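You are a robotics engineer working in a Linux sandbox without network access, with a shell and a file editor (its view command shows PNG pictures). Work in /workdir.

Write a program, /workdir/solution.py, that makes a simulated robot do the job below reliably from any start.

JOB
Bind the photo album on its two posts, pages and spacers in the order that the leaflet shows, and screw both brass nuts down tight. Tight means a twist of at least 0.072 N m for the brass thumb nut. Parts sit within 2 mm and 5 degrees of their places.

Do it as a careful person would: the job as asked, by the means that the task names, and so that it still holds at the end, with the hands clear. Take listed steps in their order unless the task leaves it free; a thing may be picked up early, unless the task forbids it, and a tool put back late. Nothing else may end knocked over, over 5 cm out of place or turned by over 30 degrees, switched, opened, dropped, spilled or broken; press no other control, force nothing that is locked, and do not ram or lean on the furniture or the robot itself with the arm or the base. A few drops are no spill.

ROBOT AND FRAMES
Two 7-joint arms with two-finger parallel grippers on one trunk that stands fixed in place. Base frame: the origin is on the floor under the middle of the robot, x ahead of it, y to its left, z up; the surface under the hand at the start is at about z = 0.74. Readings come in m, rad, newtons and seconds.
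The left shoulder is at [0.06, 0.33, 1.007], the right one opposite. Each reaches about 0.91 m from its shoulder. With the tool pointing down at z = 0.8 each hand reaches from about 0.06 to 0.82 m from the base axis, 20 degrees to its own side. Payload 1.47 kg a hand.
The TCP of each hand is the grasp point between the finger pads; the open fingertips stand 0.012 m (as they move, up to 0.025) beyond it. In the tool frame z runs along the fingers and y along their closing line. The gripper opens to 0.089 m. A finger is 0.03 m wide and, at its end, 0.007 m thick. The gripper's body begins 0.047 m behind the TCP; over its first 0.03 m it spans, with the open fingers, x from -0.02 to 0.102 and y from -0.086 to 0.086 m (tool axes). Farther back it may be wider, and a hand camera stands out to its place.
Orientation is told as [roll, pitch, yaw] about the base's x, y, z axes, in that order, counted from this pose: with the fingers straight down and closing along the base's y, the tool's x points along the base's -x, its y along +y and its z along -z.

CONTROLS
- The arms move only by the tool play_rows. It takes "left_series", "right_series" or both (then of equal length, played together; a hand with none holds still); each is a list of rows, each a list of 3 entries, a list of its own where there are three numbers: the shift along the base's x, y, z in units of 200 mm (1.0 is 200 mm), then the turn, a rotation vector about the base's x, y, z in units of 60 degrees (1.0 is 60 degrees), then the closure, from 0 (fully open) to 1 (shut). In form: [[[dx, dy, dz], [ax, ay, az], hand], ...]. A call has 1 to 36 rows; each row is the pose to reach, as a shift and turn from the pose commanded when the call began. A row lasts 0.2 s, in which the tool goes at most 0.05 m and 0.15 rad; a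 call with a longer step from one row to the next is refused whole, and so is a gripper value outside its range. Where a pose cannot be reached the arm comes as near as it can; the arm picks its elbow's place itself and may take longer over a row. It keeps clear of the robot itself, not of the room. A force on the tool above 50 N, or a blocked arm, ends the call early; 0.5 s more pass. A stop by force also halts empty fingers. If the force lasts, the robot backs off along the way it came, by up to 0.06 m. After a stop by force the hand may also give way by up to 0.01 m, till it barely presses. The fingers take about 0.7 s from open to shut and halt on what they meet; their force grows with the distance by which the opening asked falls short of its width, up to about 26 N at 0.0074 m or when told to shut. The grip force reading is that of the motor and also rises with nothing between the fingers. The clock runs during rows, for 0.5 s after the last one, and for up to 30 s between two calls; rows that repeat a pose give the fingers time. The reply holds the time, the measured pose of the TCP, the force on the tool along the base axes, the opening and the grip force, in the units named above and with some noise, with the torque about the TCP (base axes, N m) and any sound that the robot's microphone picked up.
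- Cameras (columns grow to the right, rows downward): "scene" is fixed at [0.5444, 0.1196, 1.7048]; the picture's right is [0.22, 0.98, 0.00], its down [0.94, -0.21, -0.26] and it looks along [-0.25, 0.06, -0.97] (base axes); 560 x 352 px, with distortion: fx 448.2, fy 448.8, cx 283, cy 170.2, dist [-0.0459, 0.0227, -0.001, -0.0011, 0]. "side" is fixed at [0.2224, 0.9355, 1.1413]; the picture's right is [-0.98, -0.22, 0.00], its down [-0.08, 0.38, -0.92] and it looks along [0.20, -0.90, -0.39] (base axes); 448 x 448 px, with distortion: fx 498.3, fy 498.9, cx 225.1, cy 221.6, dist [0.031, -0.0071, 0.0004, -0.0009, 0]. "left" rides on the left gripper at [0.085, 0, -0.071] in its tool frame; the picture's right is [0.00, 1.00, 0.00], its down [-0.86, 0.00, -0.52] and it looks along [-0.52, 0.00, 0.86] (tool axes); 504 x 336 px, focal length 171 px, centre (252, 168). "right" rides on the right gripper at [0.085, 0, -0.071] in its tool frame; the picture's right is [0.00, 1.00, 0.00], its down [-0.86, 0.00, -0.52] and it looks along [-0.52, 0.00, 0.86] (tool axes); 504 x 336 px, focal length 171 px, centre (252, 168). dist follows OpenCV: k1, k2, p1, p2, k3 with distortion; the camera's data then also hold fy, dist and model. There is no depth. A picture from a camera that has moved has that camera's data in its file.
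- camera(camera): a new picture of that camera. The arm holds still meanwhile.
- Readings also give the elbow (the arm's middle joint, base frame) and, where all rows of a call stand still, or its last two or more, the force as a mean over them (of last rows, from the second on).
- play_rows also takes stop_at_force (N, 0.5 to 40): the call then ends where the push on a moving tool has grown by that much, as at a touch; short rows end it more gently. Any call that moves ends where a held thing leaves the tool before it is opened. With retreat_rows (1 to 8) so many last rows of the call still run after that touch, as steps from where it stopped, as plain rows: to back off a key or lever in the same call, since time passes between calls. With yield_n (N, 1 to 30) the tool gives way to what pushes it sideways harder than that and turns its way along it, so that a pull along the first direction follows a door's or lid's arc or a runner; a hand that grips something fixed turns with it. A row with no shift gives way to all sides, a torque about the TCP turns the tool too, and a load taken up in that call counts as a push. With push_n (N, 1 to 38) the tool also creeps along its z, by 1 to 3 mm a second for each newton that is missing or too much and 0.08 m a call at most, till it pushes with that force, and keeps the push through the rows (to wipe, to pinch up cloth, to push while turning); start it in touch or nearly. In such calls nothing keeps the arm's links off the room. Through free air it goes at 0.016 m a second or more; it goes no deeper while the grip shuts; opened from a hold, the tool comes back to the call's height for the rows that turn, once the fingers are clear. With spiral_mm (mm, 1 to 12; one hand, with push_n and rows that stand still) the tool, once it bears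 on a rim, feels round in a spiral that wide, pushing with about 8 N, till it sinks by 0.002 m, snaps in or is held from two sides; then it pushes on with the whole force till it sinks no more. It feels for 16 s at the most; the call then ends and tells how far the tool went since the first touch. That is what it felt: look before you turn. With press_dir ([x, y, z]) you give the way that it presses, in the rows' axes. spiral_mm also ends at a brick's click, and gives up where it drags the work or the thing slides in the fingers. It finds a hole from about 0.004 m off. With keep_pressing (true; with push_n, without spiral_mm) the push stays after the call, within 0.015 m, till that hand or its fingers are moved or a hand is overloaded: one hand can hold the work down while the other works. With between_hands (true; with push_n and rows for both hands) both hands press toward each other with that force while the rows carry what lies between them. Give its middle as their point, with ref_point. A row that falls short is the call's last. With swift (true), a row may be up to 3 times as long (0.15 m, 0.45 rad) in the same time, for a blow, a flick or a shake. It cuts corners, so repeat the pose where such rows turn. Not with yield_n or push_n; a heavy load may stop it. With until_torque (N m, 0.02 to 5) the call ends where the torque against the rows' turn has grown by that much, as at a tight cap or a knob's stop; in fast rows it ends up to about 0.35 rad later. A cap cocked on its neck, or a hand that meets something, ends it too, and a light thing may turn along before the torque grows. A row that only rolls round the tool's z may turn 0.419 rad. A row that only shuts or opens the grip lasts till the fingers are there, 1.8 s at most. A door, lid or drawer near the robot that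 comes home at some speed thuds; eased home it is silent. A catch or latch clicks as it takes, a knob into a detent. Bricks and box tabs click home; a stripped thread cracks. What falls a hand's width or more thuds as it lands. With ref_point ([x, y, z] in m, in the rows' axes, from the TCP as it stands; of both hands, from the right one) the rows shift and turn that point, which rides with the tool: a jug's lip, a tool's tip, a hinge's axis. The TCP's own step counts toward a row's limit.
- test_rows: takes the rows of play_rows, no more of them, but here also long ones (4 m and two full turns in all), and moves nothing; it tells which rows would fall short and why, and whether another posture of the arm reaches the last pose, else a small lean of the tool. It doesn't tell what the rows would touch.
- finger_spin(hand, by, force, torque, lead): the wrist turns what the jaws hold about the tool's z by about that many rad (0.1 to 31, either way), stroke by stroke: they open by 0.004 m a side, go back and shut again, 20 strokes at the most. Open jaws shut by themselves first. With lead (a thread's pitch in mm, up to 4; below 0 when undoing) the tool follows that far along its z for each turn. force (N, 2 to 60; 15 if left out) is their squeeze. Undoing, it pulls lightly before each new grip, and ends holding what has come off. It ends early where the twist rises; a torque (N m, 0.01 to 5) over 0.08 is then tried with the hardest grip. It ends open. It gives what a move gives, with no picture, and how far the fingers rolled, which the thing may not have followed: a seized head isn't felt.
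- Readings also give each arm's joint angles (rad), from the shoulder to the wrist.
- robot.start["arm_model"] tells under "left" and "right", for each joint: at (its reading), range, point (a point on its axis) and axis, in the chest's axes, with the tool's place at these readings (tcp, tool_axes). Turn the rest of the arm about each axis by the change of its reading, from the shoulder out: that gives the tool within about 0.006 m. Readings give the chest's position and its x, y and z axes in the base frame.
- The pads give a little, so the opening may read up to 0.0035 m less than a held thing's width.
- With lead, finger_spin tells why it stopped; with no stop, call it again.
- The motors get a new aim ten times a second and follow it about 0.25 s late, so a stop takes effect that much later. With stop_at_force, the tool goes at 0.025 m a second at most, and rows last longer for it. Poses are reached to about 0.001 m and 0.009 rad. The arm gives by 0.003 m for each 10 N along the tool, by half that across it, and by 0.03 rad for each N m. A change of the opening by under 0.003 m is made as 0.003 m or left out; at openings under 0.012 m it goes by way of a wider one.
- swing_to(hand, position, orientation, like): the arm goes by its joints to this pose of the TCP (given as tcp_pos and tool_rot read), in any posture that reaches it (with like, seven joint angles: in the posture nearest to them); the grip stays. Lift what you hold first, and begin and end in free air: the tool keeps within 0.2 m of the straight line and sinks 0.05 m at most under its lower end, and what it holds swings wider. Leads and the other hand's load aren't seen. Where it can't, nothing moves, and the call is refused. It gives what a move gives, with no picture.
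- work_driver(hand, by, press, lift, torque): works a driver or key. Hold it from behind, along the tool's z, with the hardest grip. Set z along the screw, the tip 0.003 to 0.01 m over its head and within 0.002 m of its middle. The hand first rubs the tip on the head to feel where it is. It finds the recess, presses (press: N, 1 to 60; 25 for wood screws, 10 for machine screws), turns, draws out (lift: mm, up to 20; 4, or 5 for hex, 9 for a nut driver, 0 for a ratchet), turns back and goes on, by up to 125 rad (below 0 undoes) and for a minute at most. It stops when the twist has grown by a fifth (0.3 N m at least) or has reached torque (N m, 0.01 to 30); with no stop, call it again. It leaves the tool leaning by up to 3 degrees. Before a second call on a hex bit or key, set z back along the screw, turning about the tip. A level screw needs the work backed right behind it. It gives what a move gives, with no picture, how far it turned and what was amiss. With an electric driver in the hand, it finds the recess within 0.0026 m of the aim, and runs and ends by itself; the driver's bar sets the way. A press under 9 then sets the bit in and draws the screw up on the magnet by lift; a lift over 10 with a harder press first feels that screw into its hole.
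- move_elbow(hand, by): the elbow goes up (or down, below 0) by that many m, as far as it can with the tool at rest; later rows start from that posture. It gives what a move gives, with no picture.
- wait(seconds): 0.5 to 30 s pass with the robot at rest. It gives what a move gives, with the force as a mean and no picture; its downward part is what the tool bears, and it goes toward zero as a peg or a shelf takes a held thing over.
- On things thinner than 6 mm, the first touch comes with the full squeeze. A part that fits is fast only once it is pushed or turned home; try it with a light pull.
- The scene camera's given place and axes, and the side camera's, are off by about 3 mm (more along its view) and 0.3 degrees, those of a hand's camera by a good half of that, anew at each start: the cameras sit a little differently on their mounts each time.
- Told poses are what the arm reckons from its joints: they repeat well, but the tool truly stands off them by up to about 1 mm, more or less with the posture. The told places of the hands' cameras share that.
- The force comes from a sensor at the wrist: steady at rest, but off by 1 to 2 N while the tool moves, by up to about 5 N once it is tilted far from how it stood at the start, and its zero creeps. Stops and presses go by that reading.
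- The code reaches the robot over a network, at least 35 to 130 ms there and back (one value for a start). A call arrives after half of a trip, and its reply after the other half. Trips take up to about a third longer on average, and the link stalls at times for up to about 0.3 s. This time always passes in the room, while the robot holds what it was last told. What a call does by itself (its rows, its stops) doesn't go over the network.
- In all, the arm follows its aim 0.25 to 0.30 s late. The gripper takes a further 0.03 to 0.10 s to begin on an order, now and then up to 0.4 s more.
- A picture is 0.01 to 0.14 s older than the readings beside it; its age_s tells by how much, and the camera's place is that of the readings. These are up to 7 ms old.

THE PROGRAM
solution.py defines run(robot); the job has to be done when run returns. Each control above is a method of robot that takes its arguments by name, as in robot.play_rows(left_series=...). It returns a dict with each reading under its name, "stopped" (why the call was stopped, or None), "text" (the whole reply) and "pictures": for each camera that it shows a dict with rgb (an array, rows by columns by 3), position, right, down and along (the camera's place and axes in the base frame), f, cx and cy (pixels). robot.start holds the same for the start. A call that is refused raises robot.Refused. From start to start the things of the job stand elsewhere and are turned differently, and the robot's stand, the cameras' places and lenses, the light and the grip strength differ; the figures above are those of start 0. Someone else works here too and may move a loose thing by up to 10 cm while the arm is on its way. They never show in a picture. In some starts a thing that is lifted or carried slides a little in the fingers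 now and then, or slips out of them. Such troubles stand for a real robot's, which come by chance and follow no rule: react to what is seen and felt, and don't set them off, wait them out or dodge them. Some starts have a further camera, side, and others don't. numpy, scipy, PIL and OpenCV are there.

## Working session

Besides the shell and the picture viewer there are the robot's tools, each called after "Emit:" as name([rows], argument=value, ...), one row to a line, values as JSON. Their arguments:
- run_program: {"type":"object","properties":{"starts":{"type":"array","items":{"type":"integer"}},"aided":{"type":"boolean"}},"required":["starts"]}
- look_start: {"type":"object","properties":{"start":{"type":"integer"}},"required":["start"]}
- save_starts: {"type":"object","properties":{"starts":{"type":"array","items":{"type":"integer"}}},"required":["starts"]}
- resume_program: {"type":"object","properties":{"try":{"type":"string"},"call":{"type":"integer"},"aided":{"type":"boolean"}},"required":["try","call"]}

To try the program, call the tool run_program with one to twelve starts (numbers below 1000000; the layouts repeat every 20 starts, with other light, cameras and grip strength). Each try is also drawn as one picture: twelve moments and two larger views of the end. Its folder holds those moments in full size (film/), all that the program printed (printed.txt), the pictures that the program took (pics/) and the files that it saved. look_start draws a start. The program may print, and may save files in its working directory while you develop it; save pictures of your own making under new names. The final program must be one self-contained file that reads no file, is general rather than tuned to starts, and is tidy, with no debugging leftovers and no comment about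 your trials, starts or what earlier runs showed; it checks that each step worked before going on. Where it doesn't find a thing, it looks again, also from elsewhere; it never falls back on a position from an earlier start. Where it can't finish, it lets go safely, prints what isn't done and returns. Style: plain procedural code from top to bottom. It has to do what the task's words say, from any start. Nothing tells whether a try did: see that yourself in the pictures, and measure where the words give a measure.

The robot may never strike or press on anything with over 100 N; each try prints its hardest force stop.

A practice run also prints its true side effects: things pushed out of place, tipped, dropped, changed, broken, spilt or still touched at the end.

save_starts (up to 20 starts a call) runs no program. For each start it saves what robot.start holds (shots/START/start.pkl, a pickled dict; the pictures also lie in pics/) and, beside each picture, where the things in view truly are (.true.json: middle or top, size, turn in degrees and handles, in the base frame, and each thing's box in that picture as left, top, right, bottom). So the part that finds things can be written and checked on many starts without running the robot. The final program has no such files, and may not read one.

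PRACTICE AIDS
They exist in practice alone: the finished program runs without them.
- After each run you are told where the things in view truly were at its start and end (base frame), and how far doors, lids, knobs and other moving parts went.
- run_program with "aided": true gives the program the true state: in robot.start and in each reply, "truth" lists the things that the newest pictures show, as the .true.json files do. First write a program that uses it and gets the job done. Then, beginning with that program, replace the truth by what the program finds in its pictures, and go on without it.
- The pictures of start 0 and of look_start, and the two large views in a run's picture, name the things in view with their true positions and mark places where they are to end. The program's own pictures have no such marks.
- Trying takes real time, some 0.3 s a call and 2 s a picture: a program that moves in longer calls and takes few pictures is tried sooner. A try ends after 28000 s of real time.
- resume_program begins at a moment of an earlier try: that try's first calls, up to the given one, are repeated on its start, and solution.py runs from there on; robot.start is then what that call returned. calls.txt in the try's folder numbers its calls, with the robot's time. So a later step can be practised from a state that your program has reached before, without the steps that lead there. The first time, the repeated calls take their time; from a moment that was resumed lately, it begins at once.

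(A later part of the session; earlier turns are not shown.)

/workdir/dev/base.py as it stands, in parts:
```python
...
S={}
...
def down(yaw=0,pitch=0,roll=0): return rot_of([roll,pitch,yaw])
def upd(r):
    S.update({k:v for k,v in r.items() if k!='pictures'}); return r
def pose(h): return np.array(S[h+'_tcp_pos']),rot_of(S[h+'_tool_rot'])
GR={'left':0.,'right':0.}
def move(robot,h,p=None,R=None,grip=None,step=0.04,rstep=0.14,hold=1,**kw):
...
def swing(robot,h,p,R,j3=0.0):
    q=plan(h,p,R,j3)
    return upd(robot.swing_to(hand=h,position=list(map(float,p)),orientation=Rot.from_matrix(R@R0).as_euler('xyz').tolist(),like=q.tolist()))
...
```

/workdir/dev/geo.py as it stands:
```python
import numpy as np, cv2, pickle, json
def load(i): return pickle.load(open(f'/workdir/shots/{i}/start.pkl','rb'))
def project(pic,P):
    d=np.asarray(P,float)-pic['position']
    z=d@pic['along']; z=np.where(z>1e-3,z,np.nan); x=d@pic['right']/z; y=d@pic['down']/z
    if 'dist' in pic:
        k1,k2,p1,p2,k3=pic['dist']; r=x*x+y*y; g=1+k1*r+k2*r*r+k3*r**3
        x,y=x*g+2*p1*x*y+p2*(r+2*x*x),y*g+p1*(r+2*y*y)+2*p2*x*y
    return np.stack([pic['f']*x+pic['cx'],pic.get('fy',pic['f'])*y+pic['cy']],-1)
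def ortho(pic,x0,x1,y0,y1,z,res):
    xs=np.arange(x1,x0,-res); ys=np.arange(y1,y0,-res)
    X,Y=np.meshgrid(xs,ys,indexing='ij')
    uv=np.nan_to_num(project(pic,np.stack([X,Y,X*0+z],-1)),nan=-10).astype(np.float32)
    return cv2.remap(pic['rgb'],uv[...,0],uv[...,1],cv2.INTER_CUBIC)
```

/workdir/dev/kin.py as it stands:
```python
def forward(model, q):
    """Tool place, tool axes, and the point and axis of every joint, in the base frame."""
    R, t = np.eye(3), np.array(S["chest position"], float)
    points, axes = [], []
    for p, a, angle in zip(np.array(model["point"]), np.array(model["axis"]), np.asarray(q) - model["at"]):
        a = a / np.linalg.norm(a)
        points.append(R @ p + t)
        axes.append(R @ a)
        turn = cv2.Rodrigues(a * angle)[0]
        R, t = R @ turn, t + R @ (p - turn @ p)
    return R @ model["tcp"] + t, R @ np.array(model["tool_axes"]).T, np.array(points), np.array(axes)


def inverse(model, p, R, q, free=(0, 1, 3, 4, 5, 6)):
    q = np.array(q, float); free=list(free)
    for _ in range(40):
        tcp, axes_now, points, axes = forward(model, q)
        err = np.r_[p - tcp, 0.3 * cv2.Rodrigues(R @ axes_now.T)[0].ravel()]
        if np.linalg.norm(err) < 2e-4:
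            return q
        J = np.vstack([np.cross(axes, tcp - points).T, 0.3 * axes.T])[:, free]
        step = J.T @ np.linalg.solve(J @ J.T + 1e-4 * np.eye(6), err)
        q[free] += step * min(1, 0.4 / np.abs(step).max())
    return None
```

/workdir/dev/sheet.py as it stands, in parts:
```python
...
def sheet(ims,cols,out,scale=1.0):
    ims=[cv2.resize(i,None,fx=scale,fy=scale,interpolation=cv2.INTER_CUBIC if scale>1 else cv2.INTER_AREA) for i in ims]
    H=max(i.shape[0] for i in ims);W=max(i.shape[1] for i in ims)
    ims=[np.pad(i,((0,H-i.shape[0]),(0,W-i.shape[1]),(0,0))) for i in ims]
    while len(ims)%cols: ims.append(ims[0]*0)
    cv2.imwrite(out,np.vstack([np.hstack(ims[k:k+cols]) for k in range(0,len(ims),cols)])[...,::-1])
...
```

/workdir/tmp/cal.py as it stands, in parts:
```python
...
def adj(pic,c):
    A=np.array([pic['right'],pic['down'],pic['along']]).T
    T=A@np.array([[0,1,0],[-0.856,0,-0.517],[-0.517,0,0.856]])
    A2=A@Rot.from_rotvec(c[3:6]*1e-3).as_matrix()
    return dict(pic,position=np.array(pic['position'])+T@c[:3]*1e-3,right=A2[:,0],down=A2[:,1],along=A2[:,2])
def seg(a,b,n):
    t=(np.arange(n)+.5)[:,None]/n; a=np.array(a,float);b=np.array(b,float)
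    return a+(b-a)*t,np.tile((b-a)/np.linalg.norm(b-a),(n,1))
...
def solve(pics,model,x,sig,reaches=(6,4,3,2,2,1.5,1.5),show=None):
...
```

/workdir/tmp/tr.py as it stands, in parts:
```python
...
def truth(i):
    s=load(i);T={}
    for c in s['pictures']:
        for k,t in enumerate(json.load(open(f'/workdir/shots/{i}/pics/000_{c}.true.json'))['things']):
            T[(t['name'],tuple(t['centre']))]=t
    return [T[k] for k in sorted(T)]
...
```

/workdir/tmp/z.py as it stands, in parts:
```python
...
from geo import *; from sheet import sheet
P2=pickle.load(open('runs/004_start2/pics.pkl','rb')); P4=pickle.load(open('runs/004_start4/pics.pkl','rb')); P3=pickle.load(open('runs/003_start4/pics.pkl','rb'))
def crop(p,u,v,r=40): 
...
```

View /workdir/tmp/a.png

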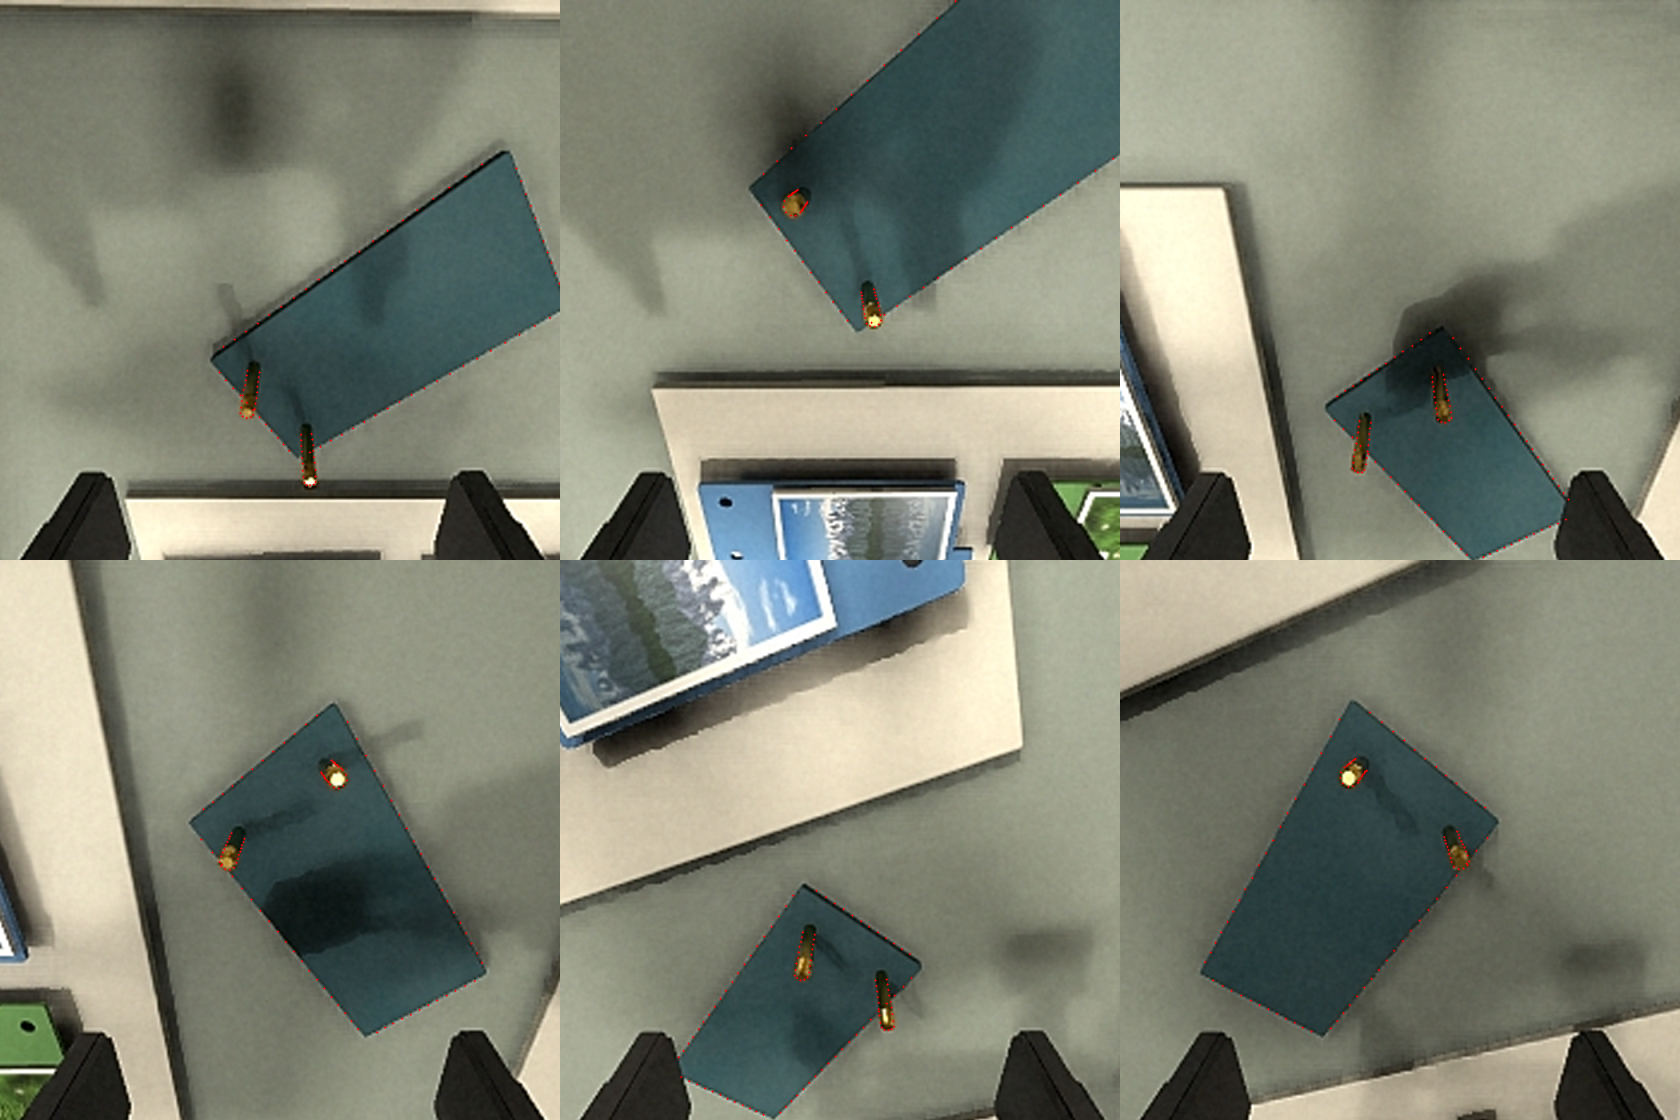

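```bash
cd /workdir; cat dev/base.py dev/kin.py > solution.py; cat >> solution.py <<'E'
def rel(robot,h,d,n=1,hold=1,**kw):
    rows=[[(np.array(d)*k/n/0.2).tolist(),[0,0,0],GR[h]] for k in range(1,n+1)]; rows+=[rows[-1]]*hold
    return upd(robot.play_rows(**{h+'_series':rows},**kw))
def run(robot):
    upd(robot.start); tr=robot.start['truth']
    pi=np.pi
    swing(robot,'left',[0.45,0.2,0.95],down(pi))
    move(robot,'left',[0.45,0.2,0.85]); 
    p0=pose('left')[0]; c=np.zeros(3)
    def step(d,**k):
        nonlocal c
        rel(robot,'left',np.array(d)*1e-3,**k); c=c+d
        print('cmd',c.round(2),'err',((pose('left')[0]-p0)*1e3-c).round(2),S['left_tool_rot'],S['clock'])
    for i in range(6): step([0.2,0,0])
    for i in range(6): step([-0.2,0,0])
    for i in range(5): step([0,0.3,0])
    for i in range(5): step([0,-0.3,0])
    for i in range(8): step([0,0,-2.])
    for i in range(2): step([0,0,0],hold=4)
    for i in range(4): step([0,0,4.],n=4,hold=0)
    for i in range(3): step([25.,0,0],n=2,hold=0); step([0,0,0],hold=0); step([-25.,0,0],n=2,hold=2)
E
```

```text
(no output)
```

Emit:
run_program(starts=[0], aided=true)

```text
start 0: the program ran to its end; ended at 54 s after 47 calls; force stops 0; side effects: none; picture: runs/005_start0/film.png
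truly, at the start (base frame, m): album back middle [0.398, 0.178, 0.76], turned 65.0 degrees; lake page middle [0.453, 0.33, 0.759], turned -90.0 degrees; spacer strip middle [0.48, 0.025, 0.757], turned -90.0 degrees; poppies page middle [0.317, 0.44, 0.759], turned -90.0 degrees; spacer strip middle [0.425, 0.025, 0.757], turned -90.0 degrees; sunset page middle [0.453, 0.44, 0.759], turned -90.0 degrees; spacer strip middle [0.37, 0.025, 0.757], turned -90.0 degrees; daisies page middle [0.317, 0.33, 0.759], turned -90.0 degrees; album cover middle [0.435, -0.09, 0.756], turned -90.0 degrees; brass thumb nut middle [0.304, -0.053, 0.754], turned -146.0 degrees; brass thumb nut middle [0.484, 0.099, 0.746], turned -150.0 degrees; album cover board middle [0.39, -0.035, 0.748], turned -90.0 degrees; cardboard base middle [0.411, -0.249, 0.745], turned 81.0 degrees; album page board middle [0.39, 0.385, 0.748], turned -90.0 degrees; photo album leaflet middle [0.675, 0.189, 0.873], turned -97.0 degrees
truly, at the end (base frame, m): album back middle [0.398, 0.178, 0.76], turned 65.0 degrees; lake page middle [0.453, 0.33, 0.759], turned -90.0 degrees; spacer strip middle [0.48, 0.025, 0.757], turned -90.0 degrees; poppies page middle [0.317, 0.44, 0.759], turned -90.0 degrees; spacer strip middle [0.425, 0.025, 0.757], turned -90.0 degrees; sunset page middle [0.453, 0.44, 0.759], turned -90.0 degrees; spacer strip middle [0.37, 0.025, 0.757], turned -90.0 degrees; daisies page middle [0.317, 0.33, 0.759], turned -90.0 degrees; album cover middle [0.435, -0.09, 0.756], turned -90.0 degrees; brass thumb nut middle [0.304, -0.053, 0.754], turned -146.0 degrees; brass thumb nut middle [0.484, 0.099, 0.746], turned -150.0 degrees; photo album leaflet middle [0.675,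 0.189, 0.873], turned -97.0 degrees; album page board middle [0.39, 0.385, 0.748], turned -90.0 degrees; album cover board middle [0.39, -0.035, 0.748], turned -90.0 degrees; cardboard base middle [0.411, -0.249, 0.745], turned 81.0 degrees
-0.2  0.1] [-0.002, -0.004, 3.138] 14.6
cmd [0.4 0.  0. ] err [ 0.8 -0.2  0. ] [-0.002, -0.004, 3.138] 15.6
cmd [0.2 0.  0. ] err [ 1.  -0.2  0. ] [-0.002, -0.004, 3.138] 16.6
cmd [0. 0. 0.] err [ 1.2 -0.2  0. ] [-0.002, -0.004, 3.138] 17.6
cmd [0.  0.3 0. ] err [ 1.2 -0.5  0. ] [-0.002, -0.004, 3.138] 18.5
cmd [0.  0.6 0. ] err [ 1.2 -0.8  0. ] [-0.002, -0.004, 3.138] 19.5
cmd [0.  0.9 0. ] err [ 1.2 -1.1  0. ] [-0.002, -0.004, 3.138] 20.5
cmd [0.  1.2 0. ] err [-0.   0.   0.1] [-0.002, -0.004, 3.138] 21.5
cmd [0.  1.5 0. ] err [-0.  -0.4  0. ] [-0.002, -0.004, 3.138] 22.5
cmd [0.  1.2 0. ] err [-0.  0.  0.] [-0.002, -0.004, 3.138] 23.5
cmd [0.  0.9 0. ] err [-0.   0.2  0. ] [-0.002, -0.004, 3.138] 24.5
cmd [0.  0.6 0. ] err [-0.  -0.5 -0.1] [-0.002, -0.004, 3.138] 25.5
cmd [0.  0.3 0. ] err [-0.  -0.1 -0.1] [-0.002, -0.004, 3.138] 26.5
cmd [ 0. -0.  0.] err [0.9 0.  0. ] [-0.002, -0.004, 3.138] 27.5
cmd [ 0. -0. -2.] err [ 0.8  0.  -0.3] [-0.002, -0.004, 3.138] 28.5
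cmd [ 0. -0. -4.] err [ 0.6 -1.2 -0. ] [-0.002, -0.004, 3.138] 29.5
cmd [ 0. -0. -6.] err [ 0.6 -1.  -0.1] [-0.002, -0.004, 3.138] 30.5
cmd [ 0. -0. -8.] err [ 0.6 -0.9 -0.2] [-0.002, -0.004, 3.138] 31.5
cmd [  0.  -0. -10.] err [ 0.9 -1.  -0.1] [-0.002, -0.004, 3.138] 32.5
cmd [  0.  -0. -12.] err [ 0.6 -1.  -0.2] [-0.002, -0.004, 3.138] 33.4
cmd [  0.  -0. -14.] err [ 0.6 -0.9 -0.4] [-0.002, -0.004, 3.138] 34.4
cmd [  0.  -0. -16.] err [ 0.7 -0.7 -0.3] [-0.002, -0.004, 3.138] 35.4
cmd [  0.  -0. -16.] err [ 0.8 -0.7 -0.1] [-0.002, -0.004, 3.138] 37.0
cmd [  0.  -0. -16.] err [ 0.8 -0.7 -0.1] [-0.002, -0.004, 3.138] 38.6
cmd [  0.  -0. -12.] err [ 0.7 -0.8 -0.6] [-0.002, -0.004, 3.138] 40.0
cmd [ 0. -0. -8.] err [ 0.2 -0.8 -0.3] [-0.002, -0.004, 3.138] 41.4
cmd [ 0. -0. -4.] err [ 0.8 -0.7 -0.5] [-0.002, -0.004, 3.138] 42.8
cmd [ 0. -0.  0.] err [ 0.2 -0.5  0.4] [-0.002, -0.004, 3.138] 44.2
cmd [25. -0.  0.] err [ 1.  -0.2  0.3] [-0.002, -0.004, 3.138] 45.2
cmd [25. -0.  0.] err [ 0.5 -0.3  0.3] [-0.002, -0.004, 3.138] 46.0
cmd [ 0. -0.  0.] err [ 0.8 -0.4  0. ] [-0.002, -0.004, 3.138] 47.4
cmd [25. -0.  0.] err [ 1.1 -0.3 -0.6] [-0.002, -0.004, 3.138] 48.4
cmd [25. -0.  0.] err [ 0.5 -0.3 -0.2] [-0.002, -0.004, 3.138] 49.1
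cmd [ 0. -0.  0.] err [ 0.6 -0.2 -0.4] [-0.002, -0.004, 3.138] 50.5
cmd [25. -0.  0.] err [ 1.4 -0.1 -0.8] [-0.002, -0.005, 3.138] 51.5
cmd [25. -0.  0.] err [ 0.9 -0.2 -0.7] [-0.002, -0.004, 3.138] 52.3
cmd [ 0. -0.  0.] err [ 0.2 -0.1 -0.8] [-0.002, -0.004, 3.138] 53.7
```

```bash
cd /workdir; cat $(ls -d runs/*_start0 | tail -1)/printed.txt
```

```text
cmd [0.2 0.  0. ] err [0.9 0.  0.2] [-0.002, -0.004, 3.138] 6.6
cmd [0.4 0.  0. ] err [0.7 0.  0.2] [-0.002, -0.004, 3.138] 7.6
cmd [0.6 0.  0. ] err [0.5 0.  0.2] [-0.002, -0.004, 3.138] 8.6
cmd [0.8 0.  0. ] err [0.3 0.  0.2] [-0.002, -0.004, 3.138] 9.6
cmd [1. 0. 0.] err [ 0.8 -0.3 -0.2] [-0.002, -0.004, 3.138] 10.6
cmd [1.2 0.  0. ] err [ 0.6 -0.3 -0.1] [-0.002, -0.004, 3.138] 11.6
cmd [1. 0. 0.] err [ 0.8 -0.3 -0.1] [-0.002, -0.004, 3.138] 12.6
cmd [0.8 0.  0. ] err [ 1.  -0.3 -0.1] [-0.002, -0.004, 3.138] 13.6
cmd [0.6 0.  0. ] err [ 0.6 -0.2  0.1] [-0.002, -0.004, 3.138] 14.6
cmd [0.4 0.  0. ] err [ 0.8 -0.2  0. ] [-0.002, -0.004, 3.138] 15.6
cmd [0.2 0.  0. ] err [ 1.  -0.2  0. ] [-0.002, -0.004, 3.138] 16.6
cmd [0. 0. 0.] err [ 1.2 -0.2  0. ] [-0.002, -0.004, 3.138] 17.6
cmd [0.  0.3 0. ] err [ 1.2 -0.5  0. ] [-0.002, -0.004, 3.138] 18.5
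cmd [0.  0.6 0. ] err [ 1.2 -0.8  0. ] [-0.002, -0.004, 3.138] 19.5
cmd [0.  0.9 0. ] err [ 1.2 -1.1  0. ] [-0.002, -0.004, 3.138] 20.5
cmd [0.  1.2 0. ] err [-0.   0.   0.1] [-0.002, -0.004, 3.138] 21.5
cmd [0.  1.5 0. ] err [-0.  -0.4  0. ] [-0.002, -0.004, 3.138] 22.5
cmd [0.  1.2 0. ] err [-0.  0.  0.] [-0.002, -0.004, 3.138] 23.5
cmd [0.  0.9 0. ] err [-0.   0.2  0. ] [-0.002, -0.004, 3.138] 24.5
cmd [0.  0.6 0. ] err [-0.  -0.5 -0.1] [-0.002, -0.004, 3.138] 25.5
cmd [0.  0.3 0. ] err [-0.  -0.1 -0.1] [-0.002, -0.004, 3.138] 26.5
cmd [ 0. -0.  0.] err [0.9 0.  0. ] [-0.002, -0.004, 3.138] 27.5
cmd [ 0. -0. -2.] err [ 0.8  0.  -0.3] [-0.002, -0.004, 3.138] 28.5
cmd [ 0. -0. -4.] err [ 0.6 -1.2 -0. ] [-0.002, -0.004, 3.138] 29.5
cmd [ 0. -0. -6.] err [ 0.6 -1.  -0.1] [-0.002, -0.004, 3.138] 30.5
cmd [ 0. -0. -8.] err [ 0.6 -0.9 -0.2] [-0.002, -0.004, 3.138] 31.5
cmd [  0.  -0. -10.] err [ 0.9 -1.  -0.1] [-0.002, -0.004, 3.138] 32.5
cmd [  0.  -0. -12.] err [ 0.6 -1.  -0.2] [-0.002, -0.004, 3.138] 33.4
cmd [  0.  -0. -14.] err [ 0.6 -0.9 -0.4] [-0.002, -0.004, 3.138] 34.4
cmd [  0.  -0. -16.] err [ 0.7 -0.7 -0.3] [-0.002, -0.004, 3.138] 35.4
cmd [  0.  -0. -16.] err [ 0.8 -0.7 -0.1] [-0.002, -0.004, 3.138] 37.0
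cmd [  0.  -0. -16.] err [ 0.8 -0.7 -0.1] [-0.002, -0.004, 3.138] 38.6
cmd [  0.  -0. -12.] err [ 0.7 -0.8 -0.6] [-0.002, -0.004, 3.138] 40.0
cmd [ 0. -0. -8.] err [ 0.2 -0.8 -0.3] [-0.002, -0.004, 3.138] 41.4
cmd [ 0. -0. -4.] err [ 0.8 -0.7 -0.5] [-0.002, -0.004, 3.138] 42.8
cmd [ 0. -0.  0.] err [ 0.2 -0.5  0.4] [-0.002, -0.004, 3.138] 44.2
cmd [25. -0.  0.] err [ 1.  -0.2  0.3] [-0.002, -0.004, 3.138] 45.2
cmd [25. -0.  0.] err [ 0.5 -0.3  0.3] [-0.002, -0.004, 3.138] 46.0
cmd [ 0. -0.  0.] err [ 0.8 -0.4  0. ] [-0.002, -0.004, 3.138] 47.4
cmd [25. -0.  0.] err [ 1.1 -0.3 -0.6] [-0.002, -0.004, 3.138] 48.4
cmd [25. -0.  0.] err [ 0.5 -0.3 -0.2] [-0.002, -0.004, 3.138] 49.1
cmd [ 0. -0.  0.] err [ 0.6 -0.2 -0.4] [-0.002, -0.004, 3.138] 50.5
cmd [25. -0.  0.] err [ 1.4 -0.1 -0.8] [-0.002, -0.005, 3.138] 51.5
cmd [25. -0.  0.] err [ 0.9 -0.2 -0.7] [-0.002, -0.004, 3.138] 52.3
cmd [ 0. -0.  0.] err [ 0.2 -0.1 -0.8] [-0.002, -0.004, 3.138] 53.7
```

```bash
cd /workdir; cat > tmp/col.py <<'E'
import sys; sys.path.insert(0,'dev'); sys.path.insert(0,'tmp')
from geo import *; from tr import truth
import collections
np.set_printoptions(precision=2,suppress=True,linewidth=200)
D=collections.defaultdict(list)
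def hsv(c):
    h=cv2.cvtColor(np.float32(c).reshape(1,1,3)/255,cv2.COLOR_RGB2HSV)[0,0]; return h
for i in range(20):
    s=load(i); T=truth(i)
    for cam in ('left','right'):
        pic=s['pictures'][cam]; img=cv2.blur(pic['rgb'],(2,2))
        def at(P):
            uv=project(pic,np.array(P))
            if not (3<uv[0]<500 and 3<uv[1]<190): return None
            return img[int(uv[1]),int(uv[0])].astype(float)
        cb=[t for t in T if t['name']=='album cover board'][0]['centre']
        tab=ortho(pic,cb[0]-0.18,cb[0]+0.16,cb[1]-0.45,cb[1]+0.9,0.74,0.005).reshape(-1,3).astype(float)
        tab=tab[(tab.min(1)>50)&(tab[:,1]>tab[:,0]*0.995)&(tab.max(1)-tab.min(1)<0.3*tab.max(1))]; 
        if len(tab)<100: print('few',i,cam); continue
        ref=np.median(tab,0); D['table raw'].append(hsv(ref)); gain=ref.mean()/ref*np.array([0.99,1.06,0.95])
        for t in T:
            c=np.array(t['centre']); n=t['name']
            if 'page' in n and 'board' not in n: c=c+[0.05,0,0]
            elif n=='album cover': c=c+[0.035,0,0.004]
            elif n=='album back': c[2]=0.744
            elif 'board' in n: c=c+[0,0.0 if 'page' in n else 0.01,0]
            elif 'leaflet' in n: continue
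            v=at(c)
            if v is not None: D[n].append(np.r_[hsv(v),hsv(np.clip(v*gain,0,255))])
for n,v in D.items():
    v=np.array(v); 
    if 'popp' in n: v[:,[0,3]]=(v[:,[0,3]]+180)%360-180
    print(f'{n:18s}',len(v),*[np.percentile(v[:,k],[3,15,50,85,97]) for k in ([0,1,2] if v.shape[1]==3 else [0,1,2,3,4])])
E
python3 tmp/col.py
```

```text
table raw          40 [ 63.16  67.43  84.04 105.   144.28] [0.06 0.07 0.1  0.14 0.16] [0.44 0.47 0.62 0.75 0.86]
album back         37 [173.48 180.   187.32 190.66 193.7 ] [0.29 0.31 0.36 0.4  0.43] [0.24 0.3  0.36 0.41 0.47] [181.92 183.52 185.26 187.38 189.36] [0.34 0.35 0.37 0.4  0.41]
album cover        37 [170.17 177.92 185.71 190.6  194.41] [0.28 0.3  0.33 0.39 0.41] [0.24 0.27 0.32 0.4  0.43] [177.01 181.24 184.94 187.23 189.34] [0.32 0.33 0.35 0.37 0.38]
album cover board  38 [35.14 37.97 44.11 60.   98.88] [0.02 0.09 0.13 0.19 0.29] [0.7  0.73 0.81 0.96 1.  ] [43.07 50.74 56.08 67.88 82.24] [0.03 0.1  0.12 0.14 0.21]
album page board   26 [  0.    25.15  44.67  77.86 146.34] [0.   0.01 0.08 0.15 0.18] [0.8  0.86 0.95 1.   1.  ] [ 52.81  54.56  61.28 156.34 180.  ] [0.01 0.03 0.09 0.11 0.12]
brass thumb nut    66 [37.17 39.04 41.8  53.83 64.5 ] [0.02 0.21 0.69 0.78 0.83] [0.28 0.36 0.56 0.96 1.  ] [39.37 40.87 43.69 61.47 84.05] [0.03 0.2  0.68 0.77 0.82]
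cardboard base     36 [31.04 33.55 35.67 38.51 40.41] [0.33 0.36 0.41 0.46 0.5 ] [0.23 0.3  0.48 0.67 0.71] [35.02 37.15 38.81 40.19 41.03] [0.34 0.36 0.38 0.44 0.46]
daisies page       25 [ 90.    92.95 100.24 105.17 111.12] [0.38 0.4  0.42 0.44 0.45] [0.51 0.55 0.62 0.75 0.83] [ 97.61  99.7  101.59 104.26 105.1 ] [0.41 0.42 0.43 0.44 0.44]
lake page          29 [204.3  206.03 208.42 210.   210.65] [0.38 0.39 0.43 0.48 0.5 ] [0.63 0.72 0.78 0.89 1.  ] [201.86 205.17 206.92 207.47 208.27] [0.38 0.44 0.45 0.46 0.47]
poppies page       21 [4.33 4.84 6.67 7.38 8.06] [0.53 0.57 0.61 0.65 0.67] [0.77 0.81 0.86 0.98 1.  ] [5.86 6.22 6.69 8.02 8.92] [0.53 0.57 0.62 0.63 0.63]
spacer strip       114 [30.18 32.83 34.29 36.6  40.23] [0.29 0.34 0.37 0.42 0.44] [0.55 0.58 0.65 0.78 0.87] [34.99 36.32 37.83 38.9  40.03] [0.33 0.34 0.36 0.37 0.39]
sunset page        23 [27.87 28.98 30.75 35.35 43.25] [0.47 0.56 0.66 0.69 0.71] [0.85 0.89 0.94 1.   1.  ] [29.99 30.68 32.31 37.06 46.41] [0.47 0.55 0.65 0.68 0.69]
```

```bash
cd /workdir; cat > tmp/fing.py <<'E'
import sys; sys.path.insert(0,'dev'); sys.path.insert(0,'tmp')
from cal import *
pics=[load(i)['pictures'][c] for i in range(20) for c in ('left','right')]
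med=np.median([p['rgb'] for p in pics],0).astype(np.uint8)
nom=dict(position=np.array([0.085,0,-0.071]),right=np.array([0,1.,0]),down=np.array([-0.8562,0,-0.5166]),along=np.array([-0.5166,0,0.8562]),f=170.7,cx=251.5,cy=167.5)
def fingers(g):
    yo,xn,zt,yi,xf=g; out=[]
    for s in (1,-1):
        out+=[seg([xn,s*yo,zt-1.5],[xn,s*yo,zt-14],10),seg([xn-4,s*yi,zt],[xf+3,s*yi,zt],14),seg([xf,s*yi,zt-3],[xf,s*yi,zt-28],12),seg([xn,s*(yi+2.5),zt],[xn,s*(yo-1),zt],3)]
    return np.vstack([p for p,t in out])*1e-3,np.vstack([t for p,t in out])
g0=[51.5,16,12.3,44.5,-15]
def one(p,g):
    def model(x,p,k): return (dict(nom,rgb=p['rgb'],position=nom['position']+x*1e-3),*fingers(g))
    return solve([p],model,[0,0,0],[3,3,3],reaches=(7,5,3,2,1.5,1.5))
X=np.array([one(p,g0)[0] for p in pics]); print(X.mean(0),X.std(0))
X=X-X.mean(0)
def model(x,p,k): return (dict(nom,rgb=p['rgb'],position=nom['position']+X[k]*1e-3),*fingers(x))
g,e,m=solve(pics,model,g0,[1,1,1,1,1],reaches=(3,2,1.5)); print(g,m)
R=[one(p,g) for p in pics]; X=np.array([r[0] for r in R]); print(X.mean(0),X.std(0),R[0][1],np.array([r[2] for r in R]))
print(X[4],X[8])
for st in (2,4):
    PP=pickle.load(open(f'runs/004_start{st}/pics.pkl','rb'))
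    print(st,[one(PP[k]['pic'],g)[0] for k in (2,14,15,18,19,20,21,22,23)])
im=cv2.resize(med,None,fx=4,fy=4,interpolation=cv2.INTER_CUBIC)
for q in project(nom,fingers(g)[0]): cv2.circle(im,(int(q[0]*4+2),int(q[1]*4+2)),1,(255,0,0),-1)
sheet([im[700:]],1,'tmp/a.png',0.7)
E
python3 tmp/fing.py
```

```text
[0.34 0.22 1.79] [1.45 0.94 1.88]
[ 52.29  14.57  11.05  44.76 -14.81] 0.3198396873102083
[-0.06  0.27  0.1 ] [1.47 0.97 2.  ] [0.09 0.05 0.12] [0.14 0.15 0.12 0.13 0.12 0.21 0.09 0.15 0.13 0.13 0.14 0.06 0.1  0.11 0.08 0.09 0.08 0.08 0.14 0.08 0.08 0.12 0.08 0.08 0.11 0.11 0.08 0.11 0.18 0.1  0.08 0.16 0.1  0.12 0.16 0.24 0.09 0.09 0.09
 0.12]
[-0.87  1.48  3.35] [-0.26  0.64 -0.08]
2 [array([-2.45,  0.25,  0.58]), array([-0.91,  1.48,  3.32]), array([-0.91,  1.46,  3.36]), array([-0.86,  1.47,  3.31]), array([-0.83,  1.49,  3.29]), array([-0.93,  1.48,  3.33]), array([-0.87,  1.46,  3.29]), array([-0.92,  1.45,  3.32]), array([-0.91,  1.47,  3.36])]
4 [array([-0.08,  0.73, -0.05]), array([-0.24,  0.66, -0.05]), array([-0.25,  0.63, -0.01]), array([-0.19,  0.64,  0.  ]), array([-0.21,  0.65, -0.23]), array([-0.29,  0.66, -0.04]), array([-0.34,  0.7 , -0.02]), array([-0.25,  0.64, -0.04]), array([-0.2 ,  0.65, -0.04])]
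```

View /workdir/tmp/a.png

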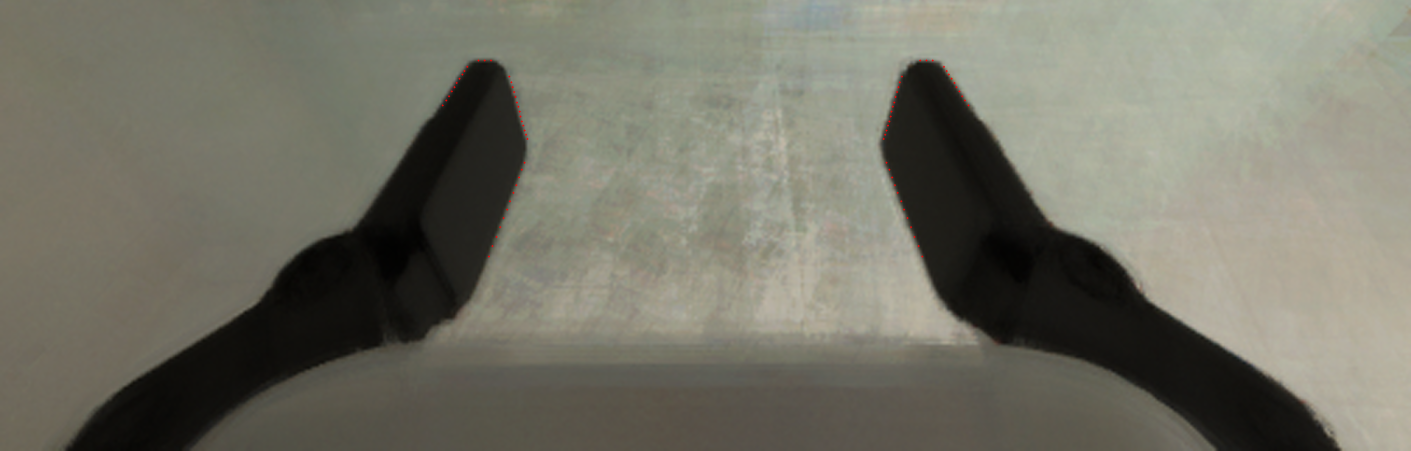

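```bash
cd /workdir; cat > tmp/o.py <<'E'
import sys; sys.path.insert(0,'dev'); sys.path.insert(0,'tmp')
from cal import *
PP=pickle.load(open(f'runs/004_start4/pics.pkl','rb')); tr=PP[0]['truth']
ims=[]
for k,n,z,ox in ((14,'lake page',0.7585,0.052),(14,'lake page',0.7613,0.052),(15,'sunset page',0.7585,0.052),(16,'poppies page',0.7585,0.052),(17,'daisies page',0.7585,0.052),(28,'album cover',0.7598,0.047)):
    c=[t for t in tr if t['name']==n][0]['centre']; p=PP[k]['pic']
    pc=adj(dict(p,cx=p['cx']-.5,cy=p['cy']-.5),np.array([-0.26,0.64,0,0,0,0]) if k<20 else np.zeros(6))
    im=ortho(pc,c[0]+ox-0.125,c[0]+ox+0.02,c[1]-0.035,c[1]+0.035,z,0.00025)
    for x in range(-120,20,10): cv2.line(im,(0,(20-x)*4),(12,(20-x)*4),(255,0,0),1); cv2.putText(im,str(x),(0,(20-x)*4-2),0,0.35,(255,0,0),1)
    for y in range(-30,31,10): cv2.line(im,((35-y)*4,0),((35-y)*4,12),(255,0,0),1);cv2.line(im,((35-y)*4,568),((35-y)*4,580),(255,0,0),1)
    ims.append(im)
sheet(ims,6,'tmp/a.png')
E
python3 tmp/o.py
```

```text
(no output)
```

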